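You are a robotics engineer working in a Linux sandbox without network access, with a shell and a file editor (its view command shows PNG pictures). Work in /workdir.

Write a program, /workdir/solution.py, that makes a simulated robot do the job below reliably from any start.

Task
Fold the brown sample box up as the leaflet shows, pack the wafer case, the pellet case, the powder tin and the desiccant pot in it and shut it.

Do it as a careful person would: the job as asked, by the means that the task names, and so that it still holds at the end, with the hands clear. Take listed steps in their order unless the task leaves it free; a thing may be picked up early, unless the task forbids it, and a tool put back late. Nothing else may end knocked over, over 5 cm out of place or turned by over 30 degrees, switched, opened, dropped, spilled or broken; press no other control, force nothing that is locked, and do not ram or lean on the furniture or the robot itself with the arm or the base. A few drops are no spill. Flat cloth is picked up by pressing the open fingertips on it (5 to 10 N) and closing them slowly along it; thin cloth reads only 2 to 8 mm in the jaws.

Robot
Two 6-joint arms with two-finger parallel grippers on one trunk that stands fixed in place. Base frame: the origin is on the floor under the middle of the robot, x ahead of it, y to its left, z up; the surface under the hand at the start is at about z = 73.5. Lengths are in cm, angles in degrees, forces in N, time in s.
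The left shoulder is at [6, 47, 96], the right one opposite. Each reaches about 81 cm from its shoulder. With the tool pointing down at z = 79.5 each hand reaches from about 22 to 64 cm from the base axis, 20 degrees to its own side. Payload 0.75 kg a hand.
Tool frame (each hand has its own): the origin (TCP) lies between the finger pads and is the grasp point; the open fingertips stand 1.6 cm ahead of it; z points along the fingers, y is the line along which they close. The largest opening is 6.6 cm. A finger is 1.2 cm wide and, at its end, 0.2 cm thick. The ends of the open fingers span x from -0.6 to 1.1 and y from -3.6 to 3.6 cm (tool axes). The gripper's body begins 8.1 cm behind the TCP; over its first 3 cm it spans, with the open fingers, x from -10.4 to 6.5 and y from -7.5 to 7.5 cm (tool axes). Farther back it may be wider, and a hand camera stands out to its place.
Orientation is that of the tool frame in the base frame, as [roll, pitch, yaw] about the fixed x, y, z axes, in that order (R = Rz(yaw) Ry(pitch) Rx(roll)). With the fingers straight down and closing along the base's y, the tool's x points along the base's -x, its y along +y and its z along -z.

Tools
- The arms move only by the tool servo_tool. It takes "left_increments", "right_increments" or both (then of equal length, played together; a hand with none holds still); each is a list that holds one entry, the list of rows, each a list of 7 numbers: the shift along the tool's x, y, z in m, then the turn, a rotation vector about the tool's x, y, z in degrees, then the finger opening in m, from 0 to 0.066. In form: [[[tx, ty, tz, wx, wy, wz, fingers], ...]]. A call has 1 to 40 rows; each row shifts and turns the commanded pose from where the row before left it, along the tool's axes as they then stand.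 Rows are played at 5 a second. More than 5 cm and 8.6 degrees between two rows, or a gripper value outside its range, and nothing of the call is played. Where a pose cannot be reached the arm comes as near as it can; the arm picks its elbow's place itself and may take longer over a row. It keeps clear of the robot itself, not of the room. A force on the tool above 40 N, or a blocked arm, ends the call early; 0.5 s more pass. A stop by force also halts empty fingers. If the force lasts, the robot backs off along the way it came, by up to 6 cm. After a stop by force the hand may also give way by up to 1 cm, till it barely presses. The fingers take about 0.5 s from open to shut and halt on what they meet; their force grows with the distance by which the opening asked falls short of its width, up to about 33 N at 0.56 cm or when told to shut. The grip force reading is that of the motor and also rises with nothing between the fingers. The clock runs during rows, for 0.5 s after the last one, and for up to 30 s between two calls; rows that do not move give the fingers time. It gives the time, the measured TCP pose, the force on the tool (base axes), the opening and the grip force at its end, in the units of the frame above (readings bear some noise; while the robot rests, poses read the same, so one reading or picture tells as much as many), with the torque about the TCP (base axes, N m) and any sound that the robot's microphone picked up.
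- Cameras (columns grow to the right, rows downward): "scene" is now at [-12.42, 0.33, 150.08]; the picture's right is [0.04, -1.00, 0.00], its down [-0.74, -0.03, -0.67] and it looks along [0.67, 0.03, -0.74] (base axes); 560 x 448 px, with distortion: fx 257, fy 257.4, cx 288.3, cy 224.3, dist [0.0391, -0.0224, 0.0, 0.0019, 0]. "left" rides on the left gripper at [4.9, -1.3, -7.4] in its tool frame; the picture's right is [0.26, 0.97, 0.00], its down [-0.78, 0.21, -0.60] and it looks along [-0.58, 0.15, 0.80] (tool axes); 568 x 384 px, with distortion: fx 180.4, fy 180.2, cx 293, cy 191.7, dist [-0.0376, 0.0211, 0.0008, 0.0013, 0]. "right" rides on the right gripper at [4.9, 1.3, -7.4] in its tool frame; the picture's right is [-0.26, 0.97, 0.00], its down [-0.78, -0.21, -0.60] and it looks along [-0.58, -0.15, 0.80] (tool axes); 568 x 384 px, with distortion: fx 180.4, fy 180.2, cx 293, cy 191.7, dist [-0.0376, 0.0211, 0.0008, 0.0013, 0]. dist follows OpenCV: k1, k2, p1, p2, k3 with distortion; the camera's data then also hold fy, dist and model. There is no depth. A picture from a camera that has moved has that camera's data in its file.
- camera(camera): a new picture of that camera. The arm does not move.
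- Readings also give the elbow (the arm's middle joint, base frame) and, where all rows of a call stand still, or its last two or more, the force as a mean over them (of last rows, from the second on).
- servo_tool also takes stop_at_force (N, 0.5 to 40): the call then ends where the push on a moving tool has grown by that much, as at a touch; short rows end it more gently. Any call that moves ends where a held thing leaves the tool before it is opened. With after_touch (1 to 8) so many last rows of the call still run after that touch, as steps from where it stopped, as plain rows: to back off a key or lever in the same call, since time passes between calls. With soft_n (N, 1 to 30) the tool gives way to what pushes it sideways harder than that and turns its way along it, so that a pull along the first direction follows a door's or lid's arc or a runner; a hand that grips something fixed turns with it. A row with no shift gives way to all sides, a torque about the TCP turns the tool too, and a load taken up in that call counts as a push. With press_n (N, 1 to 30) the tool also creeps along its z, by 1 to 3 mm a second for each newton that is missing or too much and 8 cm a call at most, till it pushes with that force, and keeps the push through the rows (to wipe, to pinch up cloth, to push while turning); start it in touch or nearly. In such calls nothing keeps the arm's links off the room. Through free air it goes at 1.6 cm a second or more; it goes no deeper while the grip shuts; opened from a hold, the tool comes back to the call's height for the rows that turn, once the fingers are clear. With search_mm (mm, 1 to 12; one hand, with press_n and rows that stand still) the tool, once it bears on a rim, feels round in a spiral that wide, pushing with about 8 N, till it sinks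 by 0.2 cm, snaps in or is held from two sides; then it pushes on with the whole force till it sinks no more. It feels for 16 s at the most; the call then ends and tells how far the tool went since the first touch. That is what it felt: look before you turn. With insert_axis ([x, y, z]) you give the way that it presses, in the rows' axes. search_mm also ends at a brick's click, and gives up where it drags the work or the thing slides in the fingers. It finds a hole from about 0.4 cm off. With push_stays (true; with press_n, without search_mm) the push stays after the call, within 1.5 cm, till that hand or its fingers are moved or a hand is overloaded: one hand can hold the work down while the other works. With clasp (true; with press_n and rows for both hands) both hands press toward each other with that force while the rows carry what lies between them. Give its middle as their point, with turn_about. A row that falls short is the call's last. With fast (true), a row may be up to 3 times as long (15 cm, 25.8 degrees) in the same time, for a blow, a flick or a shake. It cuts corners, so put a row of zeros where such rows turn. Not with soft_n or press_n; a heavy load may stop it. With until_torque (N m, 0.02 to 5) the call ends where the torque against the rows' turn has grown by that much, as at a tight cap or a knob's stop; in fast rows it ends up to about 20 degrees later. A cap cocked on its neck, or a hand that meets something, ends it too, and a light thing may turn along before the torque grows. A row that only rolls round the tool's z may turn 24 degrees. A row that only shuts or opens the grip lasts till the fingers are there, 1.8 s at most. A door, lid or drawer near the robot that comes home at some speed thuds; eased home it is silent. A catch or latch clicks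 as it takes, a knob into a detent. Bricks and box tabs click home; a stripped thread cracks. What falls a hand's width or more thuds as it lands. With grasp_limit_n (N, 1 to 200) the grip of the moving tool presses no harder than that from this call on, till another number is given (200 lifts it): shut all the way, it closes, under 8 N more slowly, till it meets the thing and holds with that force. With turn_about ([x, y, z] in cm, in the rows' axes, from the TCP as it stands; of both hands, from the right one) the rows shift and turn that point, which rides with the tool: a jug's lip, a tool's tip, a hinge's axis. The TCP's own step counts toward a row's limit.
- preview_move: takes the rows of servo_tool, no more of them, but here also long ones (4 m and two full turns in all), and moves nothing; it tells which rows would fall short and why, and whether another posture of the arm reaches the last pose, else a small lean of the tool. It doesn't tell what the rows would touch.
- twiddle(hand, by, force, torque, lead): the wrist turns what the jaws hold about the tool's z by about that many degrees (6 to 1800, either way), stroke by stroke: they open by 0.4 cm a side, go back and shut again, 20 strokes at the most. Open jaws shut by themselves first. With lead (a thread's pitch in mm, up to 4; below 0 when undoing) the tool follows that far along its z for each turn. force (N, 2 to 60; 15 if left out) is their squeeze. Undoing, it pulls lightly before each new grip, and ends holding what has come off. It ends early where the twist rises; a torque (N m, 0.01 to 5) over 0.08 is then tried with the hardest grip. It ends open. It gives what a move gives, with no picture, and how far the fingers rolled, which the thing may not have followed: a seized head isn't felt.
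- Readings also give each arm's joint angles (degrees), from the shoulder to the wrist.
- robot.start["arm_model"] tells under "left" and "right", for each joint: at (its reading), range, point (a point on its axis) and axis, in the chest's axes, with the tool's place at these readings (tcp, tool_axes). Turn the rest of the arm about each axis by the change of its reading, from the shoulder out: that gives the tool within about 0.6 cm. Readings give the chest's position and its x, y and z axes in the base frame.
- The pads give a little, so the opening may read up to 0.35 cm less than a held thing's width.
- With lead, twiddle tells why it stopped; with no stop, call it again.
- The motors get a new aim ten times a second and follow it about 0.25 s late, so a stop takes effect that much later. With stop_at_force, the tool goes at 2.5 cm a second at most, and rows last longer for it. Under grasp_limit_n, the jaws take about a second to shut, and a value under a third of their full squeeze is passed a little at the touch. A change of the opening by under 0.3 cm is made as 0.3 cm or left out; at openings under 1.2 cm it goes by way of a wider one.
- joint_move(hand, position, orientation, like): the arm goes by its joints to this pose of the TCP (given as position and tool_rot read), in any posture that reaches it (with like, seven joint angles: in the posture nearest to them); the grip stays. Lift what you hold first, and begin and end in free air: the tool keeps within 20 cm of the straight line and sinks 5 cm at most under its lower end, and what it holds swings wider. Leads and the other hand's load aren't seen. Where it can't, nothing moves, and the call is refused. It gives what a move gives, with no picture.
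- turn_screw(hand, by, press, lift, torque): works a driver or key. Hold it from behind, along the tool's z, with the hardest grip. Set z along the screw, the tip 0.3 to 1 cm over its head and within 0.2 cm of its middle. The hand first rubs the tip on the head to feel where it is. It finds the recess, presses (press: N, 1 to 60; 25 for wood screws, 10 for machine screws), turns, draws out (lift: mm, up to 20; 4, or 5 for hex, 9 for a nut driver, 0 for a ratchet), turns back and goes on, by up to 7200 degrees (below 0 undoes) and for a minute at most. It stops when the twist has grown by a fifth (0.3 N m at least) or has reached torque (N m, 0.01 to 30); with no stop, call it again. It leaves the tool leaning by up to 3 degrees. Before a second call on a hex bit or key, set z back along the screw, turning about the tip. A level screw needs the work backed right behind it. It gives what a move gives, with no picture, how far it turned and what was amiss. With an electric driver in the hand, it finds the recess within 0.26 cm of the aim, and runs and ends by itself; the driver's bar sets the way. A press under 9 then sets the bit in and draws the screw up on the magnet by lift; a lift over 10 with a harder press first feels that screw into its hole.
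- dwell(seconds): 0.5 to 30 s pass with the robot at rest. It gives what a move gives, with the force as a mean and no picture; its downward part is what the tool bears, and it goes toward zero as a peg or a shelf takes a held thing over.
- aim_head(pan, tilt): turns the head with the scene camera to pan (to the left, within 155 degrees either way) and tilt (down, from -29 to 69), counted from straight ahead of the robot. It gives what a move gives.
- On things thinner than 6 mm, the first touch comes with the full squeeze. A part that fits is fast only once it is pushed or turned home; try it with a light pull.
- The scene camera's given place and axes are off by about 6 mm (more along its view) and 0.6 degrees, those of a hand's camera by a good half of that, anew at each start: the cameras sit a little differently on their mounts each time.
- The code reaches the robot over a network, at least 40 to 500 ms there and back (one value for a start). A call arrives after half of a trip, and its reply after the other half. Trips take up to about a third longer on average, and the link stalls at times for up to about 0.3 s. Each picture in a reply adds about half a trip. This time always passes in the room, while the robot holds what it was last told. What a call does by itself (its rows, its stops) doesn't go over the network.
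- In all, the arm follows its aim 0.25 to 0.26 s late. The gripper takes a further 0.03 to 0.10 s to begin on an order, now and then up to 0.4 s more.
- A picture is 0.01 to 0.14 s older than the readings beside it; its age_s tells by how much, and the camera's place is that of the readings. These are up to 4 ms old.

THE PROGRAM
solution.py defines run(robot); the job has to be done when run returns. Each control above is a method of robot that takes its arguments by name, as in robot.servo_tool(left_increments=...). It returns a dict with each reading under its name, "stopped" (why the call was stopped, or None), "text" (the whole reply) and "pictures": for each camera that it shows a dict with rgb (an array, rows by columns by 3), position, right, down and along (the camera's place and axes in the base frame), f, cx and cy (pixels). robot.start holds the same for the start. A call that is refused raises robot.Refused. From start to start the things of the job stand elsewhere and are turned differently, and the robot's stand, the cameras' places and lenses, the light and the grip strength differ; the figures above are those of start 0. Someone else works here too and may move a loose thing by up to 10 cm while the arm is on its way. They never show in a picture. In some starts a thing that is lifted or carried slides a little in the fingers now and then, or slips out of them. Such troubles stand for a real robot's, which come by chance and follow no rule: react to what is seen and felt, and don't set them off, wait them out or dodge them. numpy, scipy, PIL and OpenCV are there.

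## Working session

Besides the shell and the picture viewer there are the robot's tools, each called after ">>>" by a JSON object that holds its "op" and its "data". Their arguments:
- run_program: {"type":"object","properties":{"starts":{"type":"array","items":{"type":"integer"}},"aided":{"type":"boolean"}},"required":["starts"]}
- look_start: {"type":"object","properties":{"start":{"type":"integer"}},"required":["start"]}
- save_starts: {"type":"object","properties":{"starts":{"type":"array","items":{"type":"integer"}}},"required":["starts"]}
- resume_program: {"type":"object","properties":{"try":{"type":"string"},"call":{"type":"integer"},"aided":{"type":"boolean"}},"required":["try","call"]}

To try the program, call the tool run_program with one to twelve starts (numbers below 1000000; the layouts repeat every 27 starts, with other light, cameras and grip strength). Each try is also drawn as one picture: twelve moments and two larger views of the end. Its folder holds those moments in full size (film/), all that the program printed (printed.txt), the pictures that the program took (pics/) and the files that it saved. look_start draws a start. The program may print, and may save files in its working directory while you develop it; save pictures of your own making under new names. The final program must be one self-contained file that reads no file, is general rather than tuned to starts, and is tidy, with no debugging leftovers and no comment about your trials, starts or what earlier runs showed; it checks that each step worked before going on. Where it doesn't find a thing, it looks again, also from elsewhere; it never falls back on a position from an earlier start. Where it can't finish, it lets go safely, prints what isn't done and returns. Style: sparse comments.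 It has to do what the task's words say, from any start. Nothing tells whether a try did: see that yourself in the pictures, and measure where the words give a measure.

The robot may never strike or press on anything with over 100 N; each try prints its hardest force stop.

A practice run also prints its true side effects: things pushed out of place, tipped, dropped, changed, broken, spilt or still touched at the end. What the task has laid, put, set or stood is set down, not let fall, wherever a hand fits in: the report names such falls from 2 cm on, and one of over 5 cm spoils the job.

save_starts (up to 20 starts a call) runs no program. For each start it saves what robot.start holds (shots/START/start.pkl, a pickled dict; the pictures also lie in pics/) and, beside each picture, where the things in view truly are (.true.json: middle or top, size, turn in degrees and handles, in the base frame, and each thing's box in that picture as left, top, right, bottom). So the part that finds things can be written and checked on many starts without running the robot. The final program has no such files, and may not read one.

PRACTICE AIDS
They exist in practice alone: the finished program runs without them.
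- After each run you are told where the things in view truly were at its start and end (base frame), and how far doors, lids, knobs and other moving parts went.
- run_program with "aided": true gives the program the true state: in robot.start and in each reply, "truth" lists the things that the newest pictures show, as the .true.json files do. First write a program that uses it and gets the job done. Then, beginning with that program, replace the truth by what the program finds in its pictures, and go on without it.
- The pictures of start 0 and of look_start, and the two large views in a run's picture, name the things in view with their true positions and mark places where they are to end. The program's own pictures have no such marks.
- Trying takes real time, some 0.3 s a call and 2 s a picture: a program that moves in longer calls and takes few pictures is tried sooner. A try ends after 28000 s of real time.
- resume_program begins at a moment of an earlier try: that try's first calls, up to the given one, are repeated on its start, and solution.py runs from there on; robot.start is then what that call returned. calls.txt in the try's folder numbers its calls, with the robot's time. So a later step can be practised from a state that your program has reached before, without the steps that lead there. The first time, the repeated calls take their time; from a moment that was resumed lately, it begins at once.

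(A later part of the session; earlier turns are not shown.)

```bash
cd /workdir && sed -n 1,420p job.py
```

```text
# ---------------------------------------------------------------- at the table

# For the calibration: how far the camera swings outward, the hand tilts back and outward, and its height.
SURVEY = ((20, 0, 10, 16), (0, -5, 35, 8), (-15, 25, 5, 7), (45, -15, -5, 9),
          (90, 25, 10, 7), (100, -22, 28, 8), (80, 0, 0, 11), (30, 10, 25, 6))
NAMES = {-1: 'near ', 1: 'far '}


def anywhere(name, low=.1, high=110):
    return [{name: a} for a in np.arange(low, high, 9)]


class Bench:
    """The hands, the eyes and the box. The `fore` hand works at the box's front, the `aft` hand at its lid."""

    def __init__(self, robot):
        self.robot, self.body = robot, Body(robot)
        self.eyes, self.move = Eyes(self.body), self.body.move
        self.box, self.doubts = None, []

    def axes(self):
        return self.box.axes.T[:2]

    def across(self, arm, lean=0., tilt=0.):
        """Hand axes that close across the box and lean to the arm's own end of it."""
        U, V = self.axes()
        return hand(U, tilt, V if arm is self.aft else -V, lean)

    def along(self, arm, tilt):
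        """Hand axes that close along the box and tilt to the arm's own end of it."""
        U, V = self.axes()
        return hand(V if arm is self.aft else -V, tilt, -U, 0)

    def handy(self, v, span):
        """The u, within `span`, at which the arms reach the box best at v."""
        return np.clip(42 - self.box.at(0, v)[0], -span, span)

    def rise(self, arm, height):
        p = arm.aimed()[0]
        return [Way(rows=2)] * bool(arm.push.any()) + [Way([p[0], p[1], max(p[2], TABLE + height)], give=35)]

    def withdraw(self, arm):
        """Takes a hand up and to its own end of the box."""
        v = -12 if arm is self.fore else 30 if self.box.angle['front'] > 78 else 24
        spot = self.box.at(self.handy(v, 3) - 2, v, 12)
        return arm, self.rise(arm, 11) + [Way(spot, self.along(arm, 22), step=4.5, give=35)]

    def part(self):
        self.move(self.withdraw(self.fore), self.withdraw(self.aft), grasp_limit_n=200)
        self.body.settle()

    def aside(self):
        self.move(*[(arm, self.rise(arm, 14) + [Way([32, arm.shoulder[1], 96], DOWN, 6.6, step=4.5, give=30)])
                    for arm in self.body.arms], grasp_limit_n=200)
        self.body.settle()

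    def let_go(self):
        """Eases off, opens the fingers and backs out along them."""
        plans = []
        for arm in self.body.arms:
            p, R = arm.aimed()
            back = 7 * R[:, 2] * (p[2] < TABLE + 20)
            plans.append((arm, [Way(rows=2), Way(gap=arm.opening + 1.5, rows=2), Way(p - back, step=2, give=40)]))
        self.move(*plans)

    def scenes(self):
        """Pictures of the table with the hands aside: straight on, then with the head turned to either side."""
        self.aside()
        yield self.eyes.take(self.eyes.head)[0]
        pan, tilt = self.robot.start['head pan, tilt']
        for swing in 20, -20:
            self.body.call('aim_head', pan=pan + swing, tilt=tilt)
            view = self.eyes.take(self.eyes.head)[0]
            self.body.call('aim_head', pan=pan, tilt=tilt)
            yield view

    def find_box(self):
        for scene in self.scenes():
            if self.box and self.eyes.follow(self.box, [scene], self.doubts, .8):
                return scene
            found = self.eyes.search(scene, *((self.box.angle, [self.box.lid]) if self.box else ()))
            if self.eyes.follow(found, [scene], self.doubts):
                self.box = found
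                self.fore, self.aft = (self.body.right, self.body.left)[::found.lid]
                return scene
        raise Failed('the box is not to be seen')

    def look(self, expected=()):
        self.box.angle.update(expected)
        if not self.eyes.follow(self.box, self.eyes.take(*self.eyes.holders), self.doubts):
            raise Failed('the box is not where it was')
        return self.box.angle

    def survey(self, swing, back, out, height):
        plans = []
        for arm, v in (self.fore, -9), (self.aft, 21):
            R = turn([arm.sign * out, -back, 0]) @ rz(arm.sign * swing) @ DOWN
            sight = R @ [-.25, 0, 1]
            best = self.box.at(self.handy(v, 6), v) + sight / sight[2] * height
            for p in np.linspace(best, [40, -28 * arm.sign, best[2]], 11):
                if arm.reach(p, R, give=0) is not None:
                    break
            plans.append((arm, [Way(p, R, 6.6, step=4.5)]))
        self.move(*plans)
        return self.eyes.take(*self.body.arms)

    def calibrate(self):
        """Learns where the hands and cameras truly are, from many views of the flat blank."""
        self.find_box()
        before = self.box.corners()
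        views = [view for pose in SURVEY for view in self.survey(*pose)]
        views.append(self.find_box())
        if np.abs(self.box.corners() - before).max() > .4:
            return False
        share = self.eyes.fit(self.box, views, (4, 3, 2, 1.2, .7, .4, .25, .25), learn=True)
        for arm in self.body.arms:
            self.eyes.sight_fingers(arm, [view for view in views if view.holder is arm])
        self.edge = bare_table(views[-1])[2]
        return share > .8

    def place(self, work):
        """Where the box lies best within both arms' reach for a piece of work."""
        x, y, yaw = {'near side': (np.clip(self.edge + 15.5, 43, 48), -3, 0),
                     'walls': (41.5, -6.2, -5),
                     'far wing': (41.5, -12.5, 8),
                     'near wing': (np.clip(self.edge + 14.3, 44, 47.3), -16.5, 0),
                     'packing': (42, -4, 0)}[work]
        return Box(x, y * self.box.lid, yaw * self.box.lid, self.box.lid)

    def prop(self, arm, u, v, tilt, force=18):
        """Bears down on the card with shut fingers."""
        at = self.box.at
        return arm, self.rise(arm, 9) + [Way(at(u, v, 9), self.along(arm, tilt), 0, give=30), Way(rows=2),
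                                         Way(at(u, v, 1.5), give=30), Way(at(u, v, CARD + .1), step=.5),
                                         Way(push=-force * UP, rows=4)]

    def shift(self, work, within=1.):
        """Slides the box to its place under two fingertips. An arm that pushes outward jams if it bears hard."""
        goal = self.place(work)
        for _ in range(3):
            if max(np.linalg.norm(goal.at(0, v) - self.box.at(0, v)) for v in (-8, 22)) < within:
                return
            holds = [(arm, self.handy(v, 4), v) for arm, v in ((self.fore, -1 if self.box.angle['front'] else -10.5),
                                                               (self.aft, 20))]
            self.move(*[self.prop(arm, u, v, 17, 7) for arm, u, v in holds])
            boxes = [Box(*pose, goal.lid) for pose in np.linspace(self.box.pose, goal.pose, 6)]
            plans = []
            for arm, u, v in holds:
                path = [box.at(u, v, arm.tip()[2] - TABLE) for box in boxes]
                pull = (path[-1] - path[0]) / max(np.linalg.norm(path[-1] - path[0]), 1)
                push = (7 - 3 * pull @ unit(path[0] - arm.shoulder)) * (.6 * pull - UP)
                plans.append((arm, [Way(p, self.along(arm, 17), push=push, rows=2, give=30) for p in path] +
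                              [Way(push=push, rows=2)]))
            self.move(*plans)
            self.box.pose = goal.pose.copy()
            self.part()
            self.look()


# ---------------------------------------------------------------- folding

CREASE = 3.8e-4     # N m per degree and cm
FRONT = [dict(front=f, top=t, inner=i) for f, t, i in (
    (.1, .1, .1), (.1, 4, 8), (20, 4, 7), (35, 5, 7), (37, 33, 6), (45, 45, 25), (50, 45, 60), (90, 88, 92))]
LID = [dict(back=b, lid=a) for b, a in (
    (.1, .1), (10, 1), (19, 2), (32, 3), (45, 4), (46, 25), (46, 46), (65, 55), (80, 65), (88, 80), (90, 90))]


def rest(angle):
    """The angle that a crease springs back to."""
    return .555 * angle - 4.2


class Folding(Bench):
    def pinch_up(self, arm, hinge, out, side, length, angle):
        """One finger stands beside a flat flap's crease, the other takes it by its edge, and the hand tips over."""
        hinge, out, side = self.box.at(*hinge), self.box.axes @ [*out, 0], self.box.axes @ [*side, 0]
        gap, press = min(6.6, length + 2.2), -16 * UP
        R, beside = hand(out, 5.5, side, 0), hinge + (length + .45) * out
        outer, inner = finger(R, out, gap), finger(R, -out, gap)
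        self.move((arm, self.rise(arm, 7) + [Way(beside + 7 * UP, R, gap, point=outer), Way(beside + 1.6 * UP, point=outer),
                                             Way(beside + .8 * UP, step=.4, point=outer)]))
        arm.trim()
        self.move((arm, [Way(beside, step=.3, point=outer), Way(push=press, rows=4, point=outer)]))

        # The outer fingertip has to skim the table, to meet an edge that is so thin.
        table, tilt = arm.tip(outer), -.5
        foot = table - gap * out + CARD * UP
        for _ in range(4):
            self.move((arm, [Way(foot, hand(out, tilt, side, 0), push=press, rows=3, point=inner)]))
            foot, excess = arm.tip(inner), arm.tip(outer)[2] - table[2] - .1
            if abs(excess) < .05:
                break
            tilt += atan2(excess, gap)
        self.move((arm, [Way(gap=length - .4, push=press), Way(push=press, rows=5)]), grasp_limit_n=7)
        if arm.grip > 3:
            tilt = -atan2(length * sin(angle), arm.opening - length + length * cos(angle))
            inner = finger(R, -out, arm.opening)
            self.move((arm, [Way(arm.tip(inner), hand(out, tilt, side, 0), push=press, rows=8, point=inner)]))
        held, foot = arm.grip > 3, arm.tip(inner)
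        self.move((arm, [Way(push=press / 4, rows=2, point=inner), Way(gap=length + 1.6, point=inner),
                         Way(foot + UP + .4 * out, point=inner), Way(foot + 3 * UP + 1.5 * out, rows=2, point=inner)]))
        return held

    def start_flap(self, arm, started, *where):
        """Creases a flat flap, so that its edge stays off the table; `started` is how it then stands."""
        for _ in range(3):
            if sum(self.box.angle[name] for name in started) > 7:
                break
            held = self.pinch_up(arm, *where)
            self.part()
            self.look(started if held else ())
        return sum(self.box.angle[name] for name in started) > 7

    def go_under(self, arm, edge, out, R, gap, low=0.):
        """Brings the outer fingertip near a raised edge, and gives the ways that take it underneath."""
        outer, spot = finger(R, out, gap), edge - (.7 * (edge[2] - TABLE) - low) * UP
        self.move((arm, [Way(spot + 1.2 * out + 6 * UP, R, gap, point=outer), Way(spot + 1.2 * out + 1.5 * UP, point=outer),
                         Way(spot + 1.2 * out + .7 * UP, step=.4, point=outer)]))
        arm.trim()
        return [Way(spot + 1.2 * out, step=.35, point=outer), Way(spot - .7 * out, push=-1.5 * out, step=.5, point=outer)]

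    def sweep(self, arm, name, hinge, out, side, length, width, top, early, late):
        """Bends a started flap over to `top` degrees; `early` and `late` are the hand's tilt and lean."""
        hinge, out, side = self.box.at(*hinge), self.box.axes @ [*out, 0], self.box.axes @ [*side, 0]
        R, S = (hand(out, tilt, side, lean) for tilt, lean in (early, late))
        start, low = min(self.box.angle[name], 40), .45 * sin(early[1])
        gap = 4 * (start < 40)
        outer = finger(R, out, gap)

        def arc(a, R=None, step=.8, effort=1., r=length - 1.1):
            normal = cos(a) * UP - sin(a) * out
            force = effort * CREASE * width * (a - rest(a) + 8.4) / (r if a > 70 else length) * 100
            return Way(hinge + (.12 + low * abs(cos(a))) * UP + r * (cos(a) * out + sin(a) * UP) - .12 * normal, R,
                       push=force * normal, step=step, point=outer)
        ways = self.go_under(arm, hinge + length * (cos(start) * out + sin(start) * UP), out, R, gap, low)
        self.move((arm, ways + [arc(22, step=.5, r=length - .9), arc(38, step=.6), arc(60, S, .6)]))
        self.move((arm, [arc(a) for a in np.linspace(60, top, 7)[1:]] + [arc(top)]), firm=True)
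        back = [arc(a, step=1.5, effort=k) for a, k in zip(np.linspace(top, rest(top) - 25, 5)[1:], (.6, .3, 0, 0))]
        self.move((arm, back + [Way(back[-1].p + 5 * UP, point=outer)]))

    def fold_flap(self, arm, name, prop, pinch_at, hinge, out, side, length, width, top, early, late):
        """Starts a flap if it lies flat, then bends it far enough over to stand by itself; gives its angle."""
        if not self.start_flap(arm, {name: 14}, pinch_at, out, side, length, 37):
            return 0
        A = self.box.axes
        over = self.box.at(*np.add(hinge, np.multiply(out, length + 1)), 7)
        self.move((arm, [Way(over, hand(A @ [*out, 0], early[0], A @ [*side, 0], early[1]))]))
        self.move(self.prop(self.aft if arm is self.fore else self.fore, *prop))
        self.sweep(arm, name, hinge, out, side, length, width, top, early, late)
        self.move(self.withdraw(arm))
        self.part()
        return self.look({name: rest(top - 8)})[name]

    def fold_side(self, s):
        name = NAMES[s] + 'side'
        self.doubts = [anywhere(name)] + [anywhere(NAMES[s] + ear, -36.1, 10) for ear in ('front ear', 'back ear')]
        self.shift('walls' if s > 0 else 'near side')
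        tilts = ((22, 28), (10, 25)) if s > 0 else ((26, 5), (5, 15))
        return self.fold_flap(self.fore, name, (-2 * s, 5, 35), (8.1 * s, -5.5), (8.1 * s, -4.5), (s, 0), (0, -1),
                              4.85, 17, 156, *tilts) > 68

    def fold_wing(self, s):
        name = NAMES[s] + 'wing'
        self.doubts = [anywhere(name)]
        self.shift(name)
        tilts = ((22, 28), (10, 28)) if s > 0 else ((26, 10), (8, 20))
        return self.fold_flap(self.aft, name, (-2.5 * s, 16.5, 22, 22), (7.75 * s, 23), (7.75 * s, 23), (s, 0), (0, 1),
                              3.95, 13, 178, *tilts) > 88 - 2 * self.tries

    def fold_lid_flap(self):
        """Leaves the flap short of square, so that its spring holds the lid shut."""
        self.doubts = [anywhere('flap')]
        self.shift('near wing', 2)
        return self.fold_flap(self.aft, 'flap', (0, 15, 22, 22), (-3, 26.7), (-3, 26.7), (0, 1), (-1, 0),
                              3.98, 6, 110, (30, 0), (28, 0)) > 46

    def fold_ear(self, arm, s, top=170):
        end, name = (1, NAMES[s] + 'back ear') if arm is self.aft else (-1, NAMES[s] + 'front ear')
        side = {NAMES[s] + 'side': max(self.box.angle[NAMES[s] + 'side'], 80)}
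        start = 50 if self.box.angle[name] > 70 else -60

        def spot(a):
            return self.box.on(name, [s * 11.1, end * 11.4, -.5], **side, **{name: a})
        ways = self.rise(arm, 8) + [Way(spot(start) + 5 * UP, self.across(arm, 30, -15 if s > 0 else 0), 0),
                                    Way(spot(start), step=1.5)]
        self.move((arm, ways + [Way(spot(a), step=1.2) for a in np.arange(top, start, -21)[::-1]]))
        self.move((arm, [Way(spot(a), step=2) for a in np.linspace(150, 65, 5)] + [Way(spot(65) + 5 * UP)]))
        self.box.angle[name] = 84

    def nudge(self, s):
        """Takes up the slack that folding the ears has left in a side's crease."""
        name = NAMES[s] + 'side'

        def spot(a):
            return self.box.on(name, [s * 12, -4.5, -.4], **{name: a})
        self.move((self.fore, self.rise(self.fore, 8) + [
            Way(spot(50) + 4 * UP, self.across(self.fore, 25, -10 * s), 0), Way(spot(50), step=1.5), Way(spot(75)),
            Way(spot(97), step=.6), Way(spot(60), step=1), Way(spot(60) + 5 * UP)]))

    def fold_ears(self, which):
        names = {s: NAMES[s] + which + ' ear' for s in (1, -1)}
        self.doubts = [anywhere(side + 'side', 55, 100) for side in NAMES.values()]
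        self.doubts += [anywhere(name, -36.1, 100) for name in names.values()]
        self.shift('walls', 2)
        back = which == 'back'
        self.move(self.prop(self.fore, 0, -5, 35) if back else self.prop(self.aft, 0, 3.3, 35))
        for s, name in names.items():
            if self.box.angle[name] < 60:
                self.fold_ear(self.aft if back else self.fore, s)
                if not back:
                    self.nudge(s)
        self.part()
        angle = self.look()
        return min(angle[name] for name in names.values()) >= 60

    def brace(self):
        """Clamps the near side and bears down, which holds the box and stops the front wall."""
        arm, at = self.aft, self.box.at
        self.move((arm, self.rise(arm, 9) + [
            Way(at(-10, 2, 8), self.across(arm, 32, -15), 5), Way(at(-8.9, 1, 2.8), step=1.5),
            Way(at(-8.4, .5, 1.3), gap=3, rows=2), Way(gap=0, rows=6), Way(rows=2),
            Way(at(-8.2, .5, .6), push=-18 * UP, rows=4)]), grasp_limit_n=25)

    def stand_side(self):
        self.move((self.aft, [Way(self.box.at(-8.1, .5, .6), self.across(self.aft, 32, 1), push=self.aft.push, rows=6)]))

    def on_wall(self, front, top, inner, tilt, gap, force, towards=1, r=3.4, clear=0., step=.8):
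        """A fingertip on the outer face of the inner wall, r from its crease."""
        V, R, a = self.axes()[1], self.along(self.fore, tilt), front + top + inner
        return Way(self.box.on('inner', [3.5, -13.2 - r, -.25 - clear], front=front, top=top, inner=inner), R, gap,
                   force * (cos(a) * UP + sin(a) * V), step=step, point=finger(R, towards * V, gap))

    def raise_front(self):
        """Lifts the front wall by the inner wall's edge, and creases the wall's top."""
        arm, at, V = self.fore, self.box.at, self.axes()[1]

        def push(*a, **k):
            return self.on_wall(*a, towards=-1, r=3.6, **k)
        ways = self.go_under(arm, self.box.on('inner', [3.5, -17.8, -CARD / 2]), -V, self.along(arm, 32), 4)
        self.move((arm, ways + [push(8, 4, 8, 32, 4, 1), push(25, 6, 8, 32, 4, 1), push(50, 9, 10, 32, 4, 1.5),
                                push(78, 10, 11, 32, 4, 2)]))
        self.stand_side()
        self.move((arm, [push(90, 22, 19, 32, 2, 4), push(90, 45, 20, 28, 1, 5)]))
        self.move((arm, [push(90, 63, 20, 22, 1, 5), push(88, 84, 22, 15, 1, 6)]))
        self.move((arm, [push(88, 60, 12, 22, 1, 1, step=1.2), push(80, 45, 8, 32, 1, 0, step=1.2),
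                         push(45, 42, 6, 40, 1, 0, clear=1, step=1.5), Way(at(3.5, -17, 7))]))

    def roll_front(self):
        """Rolls the inner wall over the ears and down, till the fingers are astride the double wall."""
        arm, rolled = self.fore, self.box.angle['inner']

        def push(front, top, inner, *a, **k):
            return self.on_wall(front, top, max(inner, rolled), *a, **k)
        self.move((arm, [push(40, 30, 10, 42, 4.5, 0, clear=2, step=2), push(47, 40, 10, 42, 4.5, 0),
                         push(70, 50, 12, 40, 5, 2), push(88, 55, 15, 32, 6, 4)]), grasp_limit_n=200)
        for way in push(88, 80, 20, 20, 6, 6), push(85, 90, 35, 10, 5, 7), push(87, 90, 58, 3, 3.2, 7):
            self.move((arm, [way]))

    def seat_front(self):
        """Squeezes the double wall and presses it down till its tabs click into their slots."""
        arm, at, V, heard = self.fore, self.box.at, self.axes()[1], self.body.clicks
        self.move((arm, [Way(at(3.5, -7.33, 1.3), self.along(arm, 0), 1.8, 2 * V, rows=3, step=1.5)]))
        for _ in range(3):
            self.move((arm, [Way(gap=0, push=2 * V, rows=3), Way(at(3.5, -7.33, 1.7), push=2 * V + 3 * UP, rows=3),
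                             Way(push=2 * V + 3 * UP, rows=2)]), grasp_limit_n=200)
            self.move((arm, [Way(at(3.5, -7.33, .8), push=2 * V - 22 * UP, rows=6), Way(push=2 * V - 22 * UP)]),
                      firm=True, grasp_limit_n=14)
            if self.body.clicks >= heard + 2:
                break
        self.move((arm, [Way(push=-4 * UP, rows=2), Way(gap=3, rows=4), Way(at(3.5, -7.33, 8))]))

    def locked(self):
        angle = self.box.angle
        return angle['front'] > 78 and angle['top'] + angle['inner'] > 150

    def lock_front(self):
        arm, locked = self.fore, self.locked()
        self.doubts = [FRONT] + [anywhere(side + 'side', 45, 100) for side in NAMES.values()]
        if self.box.angle['front'] < 12:
            self.shift('walls', 1.5)
            if not self.start_flap(arm, FRONT[1], (0, -13.2), (0, -1), (-1, 0), 4.6, 46):
                return False
        self.move((arm, [Way(self.box.at(3.5, -19, 10), self.along(arm, 32))]))
        self.brace()
        if self.box.angle['top'] < 20:
            self.raise_front()
            if self.look(FRONT[4])['front'] < 25:
                return False
        else:
            self.stand_side()
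        if locked:
            self.move((arm, [Way(self.box.at(3.5, -7.33, 9), self.along(arm, 0), 2.6), Way(self.box.at(3.5, -7.33, 3), step=1)]))
        else:
            self.move((arm, [Way(self.box.at(3.5, -19, 7), self.along(arm, 40))]))
            self.roll_front()
        self.seat_front()
        if self.body.clicks:
            self.move((arm, [Way(self.box.at(1.5, -7.15, 7), self.across(arm, 3), 5), Way(self.box.at(1.5, -7.15, 5), step=.5),
                             Way(push=-24 * UP, rows=6), Way(push=-24 * UP, rows=2)]), firm=True)
        self.move(self.withdraw(arm))
        self.move((self.aft, [Way(rows=2), Way(gap=3, rows=2), Way(self.box.at(-8.1, 3, 9))]))
        self.part()
        self.look({**FRONT[-1], 'near side': 88, 'far side': 88})
        return self.locked() and (self.body.clicks >= 2 or locked)

    def lean_on_ridge(self):
        at, V = self.box.at, self.axes()[1]
        self.move((self.fore, self.rise(self.fore, 8) + [
            Way(at(0, -7, 7.5), self.along(self.fore, 46), 0), Way(at(0, -6.5, 6), step=1), Way(at(0, -6.5, 5.1), step=.4),
            Way(push=2 * V - 16 * UP, rows=4)]))

    def tuck_ears(self):
        """Bends the back ears square, now that the sides are firm, to make way for the back wall."""
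        self.doubts = []
        if not self.box.angle['back']:
            self.shift('packing')
        self.lean_on_ridge()
```

```bash
cd /workdir && sed -n 420,760p job.py
```

```text
        self.lean_on_ridge()
        for s in 1, -1:
            self.fold_ear(self.aft, s, 173)
        self.part()
        self.look()
        return True

    def on_lid(self, back, lid, tilt, gap, r, force, clear=0., step=1.2):
        """The lower fingertip on the outer face of the lid, r from its crease."""
        V, R, a = self.axes()[1], self.along(self.aft, tilt), back + lid
        return Way(self.box.on('lid', [-2, 12.4 + r, -.25 - clear], back=back, lid=lid), R, gap,
                   force * (cos(a) * UP - sin(a) * V), step=step, point=finger(R, V, gap))

    def lift_lid(self):
        """Lifts the lid by its near wing, so that it stays off the table."""
        arm, V = self.aft, self.axes()[1]

        def spot(a):
            return self.box.on('near wing', [-9.4, 21.5, 0], back=.78 * a, lid=.22 * a, **{'near wing': 93})
        self.move((arm, [Way(spot(0) + 8 * UP, self.across(arm, 10, 4), 3), Way(spot(0), step=1.5), Way(gap=0, rows=4), Way(rows=2)] +
                   [Way(spot(a), self.across(arm, 10 - a / 2, 4), push=1.5 * UP, step=1) for a in (10, 25, 40, 52)]),
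                  grasp_limit_n=8)
        self.move((arm, [Way(spot(22), self.across(arm, 0, 4), step=1.5), Way(gap=3, rows=2), Way(spot(22) + 7 * UP - 2 * V),
                         Way(self.box.at(0, 31, 15), self.along(arm, 30))]))

    def raise_back(self):
        at, V, fore, aft, push = self.box.at, self.axes()[1], self.fore, self.aft, self.on_lid
        self.doubts = [LID]
        self.move((fore, [Way(at(0, -7.33, 9), self.along(fore, -3), 2.6), Way(at(0, -7.33, 3.6), step=1.5), Way(gap=0, rows=4),
                          Way(rows=2), Way(push=3 * V - 15 * UP, rows=4)]), grasp_limit_n=30)
        if self.box.angle['back'] < 8:
            self.lift_lid()
            self.look(LID[2])
        if self.box.angle['back'] >= 8:
            self.move((aft, [Way(self.box.at(0, 33, 12), self.along(aft, 35), 6.6), push(2, 0, 42, 6.6, 19, 0, step=3),
                             push(2, 0, 42, 6.6, 12.6, 0, step=2)] +
                       [push(*a, 42, 6.6, 12.6, 1) for a in ((8, 3), (20, 6), (35, 10), (55, 12), (75, 13), (89, 16))]),
                      grasp_limit_n=200)
            self.move((aft, [push(70, 12, 40, 6.6, 13, 0, step=2), push(45, 6, 40, 6.6, 13, 0, step=2),
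                             push(38, 4, 40, 6.6, 13, 0, 1.5, 2), Way(self.box.at(-2, 29, 10))]))
            self.box.angle.update(LID[4])
        self.move((fore, [Way(rows=2), Way(gap=2.6, rows=2)]))
        self.part()
        return self.look()['back'] > 25

    def astride(self, lid, flap, r, force, gap=None, tilt=None, clear=0., step=1.):
        """One fingertip on the lid, r from its crease, the other on the flap."""
        V = self.axes()[1]
        top = self.box.on('lid', [1.5, 12.4 + r, -.15], back=89, lid=lid)
        span = top - self.box.on('flap', [1.5, 29.5, -.15], back=89, lid=lid, flap=flap)
        gap = np.linalg.norm(span) if gap is None else gap
        R = self.along(self.fore, atan2(span[2], span @ V) if tilt is None else tilt)
        return Way(top + clear * (UP - V / 7), R, gap, force[0] * V - force[1] * UP, step=step, point=finger(R, V, gap))

    def swing_lid(self):
        """The aft hand swings the lid over and hands it to the fore hand, which bends the flap in."""
        at, V, fore, aft, push, pinch = self.box.at, self.axes()[1], self.fore, self.aft, self.on_lid, self.astride
        self.lean_on_ridge()
        self.move((aft, [Way(at(-2, 29, 10), self.along(aft, 40), 6.6), push(38, 4, 40, 6.6, 13, 0, 1.5, 2.5)] +
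                   [push(*a, 1.5) for a in ((50, 8, 42, 6.6, 12.5), (70, 12, 46, 6.6, 12.5), (89, 18, 54, 6.6, 12.2),
                                            (90, 38, 57, 6.6, 11.5), (90, 46, 57, 0, 10.5))]))
        self.move((fore, [Way(rows=2), Way(at(0, -11, 8)), Way(at(1.5, -12, 16), self.along(fore, 20)),
                          pinch(55, 73, 12.3, (0, 0), 6.6, 12, 4, 2.5)]))
        self.move((aft, [push(90, 55, 55, 0, 10.3, 1.8)]))
        self.move((fore, [pinch(55, 73, 12.3, (0, 1), 6.6, 12), pinch(64, 73, 12.3, (0, 1.5), 6.6, 12)]))
        self.move((aft, [push(90, 55, 55, 0, 9, 0, 1.5), Way(at(1.5, 11, 9), self.along(aft, 40), step=2),
                         Way(at(1.5, 10, 3.6), step=2), Way(at(1.5, 8.1, 3.6), push=-V, step=.5)]))
        self.move((fore, [pinch(64, 60, 12.2, (0, 1.5)), pinch(65, 85, 12, (1.5, 2), step=.3),
                          pinch(67, 110, 11.8, (2, 3), step=.25)]),
                  (aft, [Way(push=-V, rows=3), Way(at(1.5, 8.1, 3.6), push=-2 * V, rows=5)]), grasp_limit_n=200)
        self.move((fore, [pinch(80, 110, 11.6, (2, 3), step=.5)]))
        self.move((fore, [pinch(82, 90, 11.6, (1, 3), 4.2, 18), pinch(84, 90, 11.6, (0, 4), 4.2, 0)]))

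    def shut_lid(self):
        self.doubts, press = [LID], self.astride
        if self.box.angle['back'] + self.box.angle['lid'] < 155:
            self.swing_lid()
        else:
            self.move((self.fore, [press(84, 90, 11.6, (0, 0), 3.4, 0, 4, 3)]))
        self.move((self.fore, [press(85, 90, 11.6, (0, 4), 3.4, 0), press(91, 90, 11.6, (0, 8), 3.4, 0, step=.4),
                               press(91, 90, 11.6, (0, 8), 3.4, 0)]))
        self.move((self.fore, [Way(rows=2), Way(self.box.at(0, -10, 13))]), (self.aft, [Way(rows=2), Way(self.box.at(0, 16, 11))]))
        self.part()
        angle = self.look({**LID[-1], 'flap': 85})
        return angle['back'] + angle['lid'] > 175 - self.tries


# ---------------------------------------------------------------- packing

GRIP = TIP - [0, 0, .7]
SLOTS = ((-2.8, 3.7), (3.2, 3.7), (-2.8, -2.3), (3.2, -2.3))


class Packing(Bench):
    def __init__(self, robot):
        super().__init__(robot)
        self.spots, self.yaws, self.packed = {}, {}, {}
        self.mistaken = {name: [] for name in THINGS}

    def sight(self, view, name, centre, half, least, scale=.1):
        """Looks for a thing in a picture, and notes where it is."""
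        others = [spot for other, spot in self.spots.items() if other != name]
        score, spot, yaw = find_thing(view, self.box, name, centre, half, others + self.mistaken[name], scale)
        if score > least:
            self.spots[name], self.yaws[name] = spot, yaw
        return score > least

    def sweeps(self):
        """Pictures of the table from the hands, and the point that each one is aimed at."""
        for arm in self.body.arms:
            for x, y in (36, 55), (50, 45), (52, 24), (36, 26), (45, 8):
                spot = np.array([x, -arm.sign * y, TABLE + 16])
                self.move((arm, [Way(spot, rz(atan2(*(spot - arm.shoulder)[1::-1])) @ DOWN, 6.6, step=4.5, give=30)]))
                yield self.eyes.take(arm)[0], spot + [5, 0, 0]
            self.aside()

    def take_stock(self, scene):
        """Finds the things that are still to pack."""
        self.table = bare_table(scene)
        missing = [name for name in THINGS if name not in self.packed]
        boxed = {name: self.spots[name] for name in missing if name in self.spots and self.inside(name)}
        for name in missing:
            self.spots.pop(name, None)
        for view in itertools.chain([scene], itertools.islice(self.scenes(), 1, None)):
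            missing = [name for name in missing if not self.sight(view, name, (51, 2), (24, 62), .42, .2)]
            if not missing:
                return
        for view, centre in self.sweeps():
            missing = [name for name in missing if not self.sight(view, name, centre, (18, 14), .48)]
            if not missing:
                return self.aside()
        for name in missing:
            if name not in boxed:
                raise Failed('the %s is not to be seen' % name)
            self.spots[name] = boxed[name]

    def grip(self, name, arm, direct):
        """The handiest hand axes to take a thing with; if it goes `direct` into the box, upright and by its width."""
        spot, (length, width) = self.spots[name], THINGS[name][:2]
        home = atan2(*(arm.shoulder - spot)[1::-1])
        step = 30 if not width else 180 if direct and length != width else 90
        walls = [p for p in self.box.rim() if p[2] > TABLE + 1]
        grips = []
        for lean in (10, 14, 18) if direct else range(5, 41, 5):
            for swing in wrap(np.arange(0, 360, step) + (self.yaws[name] - home if width else 0)):
                side, across = rz(home + swing).T[:2]
                R = hand(across, 0, side, lean)
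                if abs(swing) < 95 and arm.reach(self.hold(spot, R) - .3 * (UP + side), R, GRIP, 0) is not None:
                    tips = spot + np.outer([-4, 4], across)
                    room = min([np.linalg.norm((tips - p)[:, :2], axis=1).min() - 3 * (n in THINGS)
                                for n, p in [*self.spots.items(), *enumerate(walls)] if n != name], default=9)
                    grips.append((abs(swing) / 60 + abs(lean - self.lean(arm)) / 10 + 3 * max(1.5 - room, 0), R))
        return min(grips, key=lambda g: g[0])[1] if grips else None

    @staticmethod
    def hold(spot, R):
        """Where the grip goes for a thing that stands on the table."""
        return np.array([spot[0], spot[1], TABLE + 1.15 + .45 * np.hypot(*R[:2, 2])])

    def lean(self, arm):
        return 18 if arm is self.aft else 10

    def plan(self, name, packing):
        """The arm and hand axes to take a thing with, and whether it can go into the box like that."""
        arms = self.body.arms[::1 if sum(p[1] > self.spots[name][1] for p in self.spots.values()) < 2 else -1]
        for arm, direct in itertools.product(arms, (packing, False)):
            R = self.grip(name, arm, direct)
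            if R is not None:
                return arm, R, direct
        raise Failed('the %s is out of reach' % name)

    def approach(self, name, packing):
        """Hovers over a thing till the hand's own picture has it where it was thought to be."""
        last = None
        for _ in range(4):
            arm, R, direct = self.plan(name, packing)
            if last not in (None, arm):
                self.aside()
            spot, yaw, last = self.spots[name], self.yaws[name], arm
            self.move((arm, self.rise(arm, 10) + [Way(self.hold(spot, R) + 9 * UP, R, 6.6, step=4.5, point=GRIP),
                                                  Way(self.hold(spot, R) + 6.5 * UP, point=GRIP)]))
            view = self.eyes.take(arm)[0]
            if not (self.sight(view, name, spot, (12, 12), .45) or self.sight(view, name, spot, (3, 3), .33)):
                self.mistaken[name] = self.mistaken[name][-1:] + [spot]
                raise Failed('the %s is not where it was' % name)
            plan = self.plan(name, packing)
            if plan[0] is arm and np.linalg.norm(self.spots[name] - spot) < 1.5 and np.linalg.norm(rotvec(plan[1] @ R.T)) < 25:
                break
        self.mistaken[name] = []
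        return plan

    def holds(self, arm, name):
        return any(size and abs(arm.opening + .15 - size) < .55 for size in THINGS[name][:2])

    def carry(self, name, arm, R, goal, S, height):
        """Takes a thing up and sets it down at `goal`, turned to the hand axes S; it goes low but for the last stretch."""
        def way(p=None, R=None, **options):
            return Way(p, R, point=GRIP, give=6, **options)

        def set_down(p):
            self.move((arm, [way(p + UP, step=1.5), way(p, push=-3 * UP, step=.4), way(push=-3 * UP)]))
            held = self.holds(arm, name)
            self.move((arm, [way(gap=arm.opening + .8, rows=2), Way(p + 7 * UP, step=1.5, point=GRIP)]))
            return held
        start = self.hold(self.spots[name], R)
        self.move((arm, [way(start + 3 * UP, R, step=2), way(start, step=1), way(),
                         way(gap=(THINGS[name][1] or THINGS[name][0]) - 1.5, rows=4), way(rows=2)]), grasp_limit_n=12)
        if not self.holds(arm, name):
            raise Failed('the fingers missed the %s' % name)
        path = np.linspace(start, goal, 25)
        walls = np.array([p for p in self.box.rim() if p[2] > TABLE + 1] + [[0, 0, 0]])
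        near = np.linalg.norm((path[:, None] - walls)[..., :2], axis=2).min(1) < 9
        climb = max(near.argmax() - 2, 0) if near.any() else 24
        swing = atan2(*(goal - arm.shoulder)[1::-1]) - atan2(*(start - arm.shoulder)[1::-1])
        half = rz(swing * climb / 24) @ turn(rotvec(rz(-swing) @ S @ R.T) * climb / 24) @ R
        try:
            self.move((arm, [way(start + 3.2 * UP, step=2), way(path[climb] + 3.2 * UP, half),
                             way(path[climb] + height * UP), way(goal + height * UP, S)]))
            if not self.holds(arm, name) or not set_down(goal):
                raise Failed('the %s slipped' % name)
        except Failed:
            if arm.grip > 3 and self.holds(arm, name):
                here = arm.aimed(GRIP)[0]
                self.move((arm, [Way([*here[:2], start[2] + height], point=GRIP), Way(start + height * UP, R, point=GRIP)]))
                set_down(start)
            raise
        finally:
            self.spots[name][:2] = arm.tip(GRIP)[:2]

    def clearance(self, spots):
        """How far spots lie outside all that the box and the fingers are yet to pass over."""
        boxes = [self.box]
        if not self.box.angle['front']:
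            boxes += [self.place('near side'), self.place('walls')]
        corners = np.vstack([box.corners() for box in boxes] + [self.place('packing').corners()] +
                            [self.place('walls').at(3.5, -22)] * (not self.locked()))
        hull = ConvexHull(corners[:, :2]).equations
        return (np.asarray(spots)[..., :2] @ hull[:, :2].T + hull[:, 2]).max(-1)

    def park(self, name, arm, R):
        """Moves a thing to a bare spot that is out of the way and within easy reach."""
        spots, room, _ = self.table
        spot, reach = self.spots[name], np.linalg.norm((spots - arm.shoulder)[:, :2], axis=1)
        others = [np.linalg.norm((spots - p)[:, :2], axis=1) for other, p in self.spots.items() if other != name]
        lack = np.maximum([7 - self.clearance(spots), 6 - room, 10 - np.min(others, 0), reach - 50, 35 - reach,
                           35 - spots[:, 0]], 0).sum(0)
        goal = spots[(30 * lack + np.linalg.norm((spots - spot)[:, :2], axis=1)).argmin()]
        S = rz(wrap(atan2(*(arm.shoulder - goal)[1::-1]) - atan2(R[1, 0], R[0, 0]))) @ R
        self.carry(name, arm, R, self.hold(goal, R), S, 7.5 if self.box.angle['near side'] else 3.2)

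    def make_room(self):
        """Clears the things out of the box's way."""
        for _ in range(8):
            self.take_stock(self.find_box())
            crowding = [name for name in THINGS if name not in self.packed and not self.inside(name)
                        and self.clearance(self.spots[name]) < 4.5]
            if not crowding:
                return True
            name = max(crowding, key=lambda name: self.clearance(self.spots[name]))
            arm, R, _ = self.approach(name, False)
            self.park(name, arm, R)

    def inside(self, name):
        u, v, _ = (self.spots[name] - self.box.at(0, 0)) @ self.box.axes
        return self.locked() and abs(u) < 6.5 and abs(v) < 6

    def pack(self, name):
        self.doubts = []
        free = set(SLOTS) - set(self.packed.values())
        if not self.inside(name):
            arm, R, direct = self.approach(name, True)
            if not direct:
                self.park(name, arm, R)
                return False
            wide = (THINGS[name][1] or THINGS[name][0]) > 4
            slot = min(free, key=lambda s: 2 * ((s[1] > 0) != (arm is self.aft)) + ((s[0] < 0) != wide))
            self.move(self.withdraw(self.aft if arm is self.fore else self.fore))
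            self.carry(name, arm, R, self.hold(self.box.at(*slot), R) + CARD * UP, self.across(arm, self.lean(arm)), 6.5)
        self.move(*[(arm, self.rise(arm, 10) + [Way(self.box.at(-2, v, 10), self.along(arm, 22), 6.6)])
                    for arm, v in ((self.fore, -10), (self.aft, 12))])
        self.look()
        if self.inside(name):
            self.packed[name] = min(free, key=lambda s: np.linalg.norm(self.box.at(*s) - self.spots[name]))
        return name in self.packed


# ---------------------------------------------------------------- the job

class Job(Folding, Packing):
    def regroup(self, step):
        """Gets clear after a mishap, and sees afresh how things stand."""
        self.let_go()
        if step not in (self.calibrate, self.make_room):
            self.make_room()
            self.part()
            self.look()

    def until(self, step, *arguments):
        """Repeats a step till its own check is met."""
        upset = False
        for self.tries in range(7):
            try:
                if upset:
                    self.regroup(step)
                upset = False
                if step(*arguments):
                    return True
            except Failed as trouble:
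                upset = True
                print('Trying again:', trouble)
        return False

    def ready(self):
        self.part()
        return bool(self.look())

    def run(self):
        steps = [('find the blank', self.calibrate), ('make room', self.make_room), ('get ready', self.ready),
                 ('fold the near side up', self.fold_side, -1), ('fold the far side up', self.fold_side, 1),
                 ('fold the back ears in', self.fold_ears, 'back'), ('fold the front ears in', self.fold_ears, 'front'),
                 ('lock the front wall', self.lock_front),
                 ('fold the far wing up', self.fold_wing, 1), ('fold the near wing up', self.fold_wing, -1),
                 ('fold the flap up', self.fold_lid_flap), ('square the back ears', self.tuck_ears),
                 *[('pack the ' + name, self.pack, name)
                   for name in ('wafer case', 'pellet case', 'powder tin', 'desiccant pot')],
                 ('raise the back wall', self.raise_back), ('shut the lid', self.shut_lid)]
        while steps and self.until(*steps[0][1:]):
            steps.pop(0)
        try:
            if steps:
                self.let_go()
            self.aside()
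        except Failed as trouble:
            steps.append(('take the hands away (%s)' % trouble,))
        print('Not done: ' + '; '.join(step[0] for step in steps) if steps else 'The box is folded, packed and shut.')


def run(robot):
    Job(robot).run()
```

```bash
cd /workdir && cat x1.py && cat mk2.py && cat sl.sh r.sh pin.py ed.py && ls | head -100
```

```text
def trial(self,arm,name,hinge,out,side,length,limit,inward,P,delta):
    hinge, out, side = self.box.at(*hinge), self.box.axes @ [*out, 0], self.box.axes @ [*side, 0]
    gap, press = min(6.6, length + 2.2), -P * UP
    R, beside = hand(out, 5.5, side, 0), hinge + (length + .45) * out
    outer, inner = finger(R, out, gap), finger(R, -out, gap)
    self.move((arm, self.rise(arm, 4) + [Way(beside + 4 * UP, R, gap, point=outer), Way(beside + 1.6 * UP, point=outer), Way(beside + .8 * UP, step=.4, point=outer)]),grasp_limit_n=200)
    arm.trim()
    self.move((arm, [Way(beside, step=.3, point=outer), Way(push=press, rows=4, point=outer)]))
    table, tilt = arm.tip(outer), -.5
    foot = table - gap * out + CARD * UP
    for _ in range(3):
        self.move((arm, [Way(foot, hand(out, tilt, side, 0), push=press, rows=3, point=inner)]))
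        foot, excess = arm.tip(inner), arm.tip(outer)[2] - table[2] - delta
        if abs(excess) < .05: break
        tilt += atan2(excess, gap)
    press=press-inward*out; msg=[]
    def rec():
        o,i=(arm.tip(finger(R,s*out,arm.opening)) for s in(1,-1)); a=true_angles()[name]; t=TRUTH['brown sample box']['centre']
        msg.append('%.2f/%.0f z%.2f e%.2f b%.1f'%(arm.opening,arm.grip,o[2]-table[2],length*sin(a),(np.array(t)-self.box.at(0,0))@out))
    self.move((arm, [Way(gap=length - .4, push=press), Way(push=press, rows=5)]), grasp_limit_n=limit); rec()
    inner = finger(R, -out, arm.opening); foot=arm.tip(inner)
    for t in -1.5,-7.5:
        self.move((arm, [Way(foot, hand(out, t, side, 0), push=press, rows=3, point=inner)])); rec()
    self.move((arm, [Way(push=press, rows=10, point=inner)])); rec()
    self.move((arm, [Way(push=press / 4, rows=2, point=inner), Way(gap=length + 1.6, point=inner), Way(foot + UP + .4 * out, point=inner), Way(foot + 3 * UP + 1.5 * out, rows=2, point=inner)]))
    say('TRIAL',name[0],limit,inward,P,delta,'|',' | '.join(msg))
    t=TRUTH['brown sample box']; d=np.r_[t['centre'][:2],t['yaw']]; d[2]=(d[2]+90)%180-90
    self.box.pose=d+self.off; arm.bias=np.zeros(6)
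def xrun(self):
    for s in self.calibrate,self.make_room,self.ready: self.until(s)
    self.shift('near side')
    for s in -1,1:
        if s>0: self.part(); self.look(); self.shift('walls')
        t=TRUTH['brown sample box']; d=np.r_[t['centre'][:2],t['yaw']]; d[2]=(d[2]+90)%180-90; self.off=self.box.pose-d
        for v in (7,0,16,.1),(12,0,16,.1),(7,5,16,.1),(12,5,16,.1),(18,5,16,.1),(12,5,16,.02):
            try: trial(self,self.fore,NAMES[s]+'side',(8.1*s,-4),(s,0),(0,-1),4.85,*v)
            except Failed as e: say('TRIAL',v,str(e)[:40]); self.let_go(); self.part(); self.look()
Job.run=xrun
"""mk2.py [RUN STAGE] ; env STOP=stage ; 'clean' builds without dev"""
import sys,pickle,base64,glob,py_compile,os,zlib
src=''.join(open('/workdir/'+f).read() for f in('core.py','geo.py','eye.py','job.py')); res=None
def key(s): return tuple(int(x) if x.lstrip('-').isdigit() else x for x in s.split(',')) if s else None
if len(sys.argv)>2:
    run=glob.glob('/workdir/runs/'+sys.argv[1]+'*')[0]
    with open(run+'/stages.pkl','rb') as f:
        while True:
            st=pickle.load(f)
            if st['stage']==key(sys.argv[2]): break
    res=base64.b64encode(zlib.compress(pickle.dumps(st))); print('resume',run,'call',st['n'])
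if sys.argv[1:]!=['clean']: src+=open('/workdir/dev2.py').read()+'\nRESUME=%r\nSTOP=%r\n'%(res,key(os.environ.get('STOP')))
if os.environ.get('X'): src+=open('/workdir/'+os.environ['X']).read()
open('/workdir/solution.py','w').write(src); py_compile.compile('/workdir/solution.py',doraise=True)
#!/bin/bash
# sl.sh FILE [pattern] [width]
grep -aE "${2:-^(STEP|FAIL|END|CRASH|#|Trace)}" $1 | sed 's/  */ /g; s/\[ /[/g; s/ \]/]/g' | cut -c1-${3:-130}
#!/bin/bash
# r.sh RUN from to : log lines by call number
awk -v a=$2 -v b=$3 '{n=($1=="STEP")?$(NF-2):$2; if(n+0>=a&&n+0<=b&&$0!~/^# [0-9.]+ [0-9.]+ stops so far[^|]*$/)print}' runs/$1*/log.txt | sed 's/  */ /g; s/\[ /[/g; s/ \]/]/g; s/\. / /g; s/\.\]/]/g' | cut -c1-${4:-135}
import sys,re,glob
for f in sorted(glob.glob('/workdir/runs/%s*/log.txt'%sys.argv[1])):
    L=open(f).read().split('\n'); print(f.split('/')[-2]); step=None; res={}
    for i,l in enumerate(L):
        if l.startswith('STEP') and 'pinch' not in l: step=' '.join(l.split()[1:-4])
        if l.startswith('STEP pinch'):
            B=[]
            for m in L[i+1:]:
                if m.startswith('LOOK'): break
                B.append(m)
            a=[float(x) for m in B if m.startswith(' :') for k,x in re.findall(r'(\w+)=(-?\d+)',m) if k in('nS','fS','nW','fW','flap','inner')]
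            res.setdefault(step,[]).append('%s:%s'%(l.split()[-3],'%d'%max(a) if a else '-'))
    for k,v in res.items(): print('  ',k,*v[:12],len(v))
def sub(f,a,b,n=1):
    s=open(f).read(); assert s.count(a)==n,(f,a,s.count(a)); open(f,'w').write(s.replace(a,b))
def cut(f,a,b,new):
    """replace from the start of a up to (not including) b"""
    s=open(f).read(); assert s.count(a)==1,(a,s.count(a)); i=s.index(a); j=s.index(b,i); open(f,'w').write(s[:i]+new+s[j:])
__pycache__
armfit.py
ba.pkl
ba.py
cal1.pkl
cal1.py
cal2.py
calib.pkl
calib2.pkl
cam.py
core.py
core_ctx6.py
core_ctx7.py
dev.py
dev0.py
dev2.py
dev_ctx6.py
e.py
ed.py
exp1.py
exp10.py
exp11.py
exp12.py
exp2.py
exp3.py
exp4.py
exp5.py
exp6.py
exp7.py
exp8.py
exp9.py
eye.py
eye_ctx7.py
eye_ctx8.py
f.sh
feas.py
fit0.py
fold.py
fold_ctx6.py
fr1.py
fr2.py
geo.py
gf.sh
grid.py
job.py
job0.py
job_ctx8.py
kin.py
kin0.py
lay.py
lg.sh
lib.py
lib0.py
mk.py
mk.sh
mk2.py
mock.py
mosaic.py
pics
pin.py
plot.py
pv.py
pv2.py
r.sh
runs
shape.py
sheet.py
shots
sim.py
sim2.py
sl.sh
solution.py
start0
stiff.py
t1.py
t2.py
t3.py
t4.py
t5.py
t6.py
t7.py
tr.sh
two.sh
v
x1.py
```

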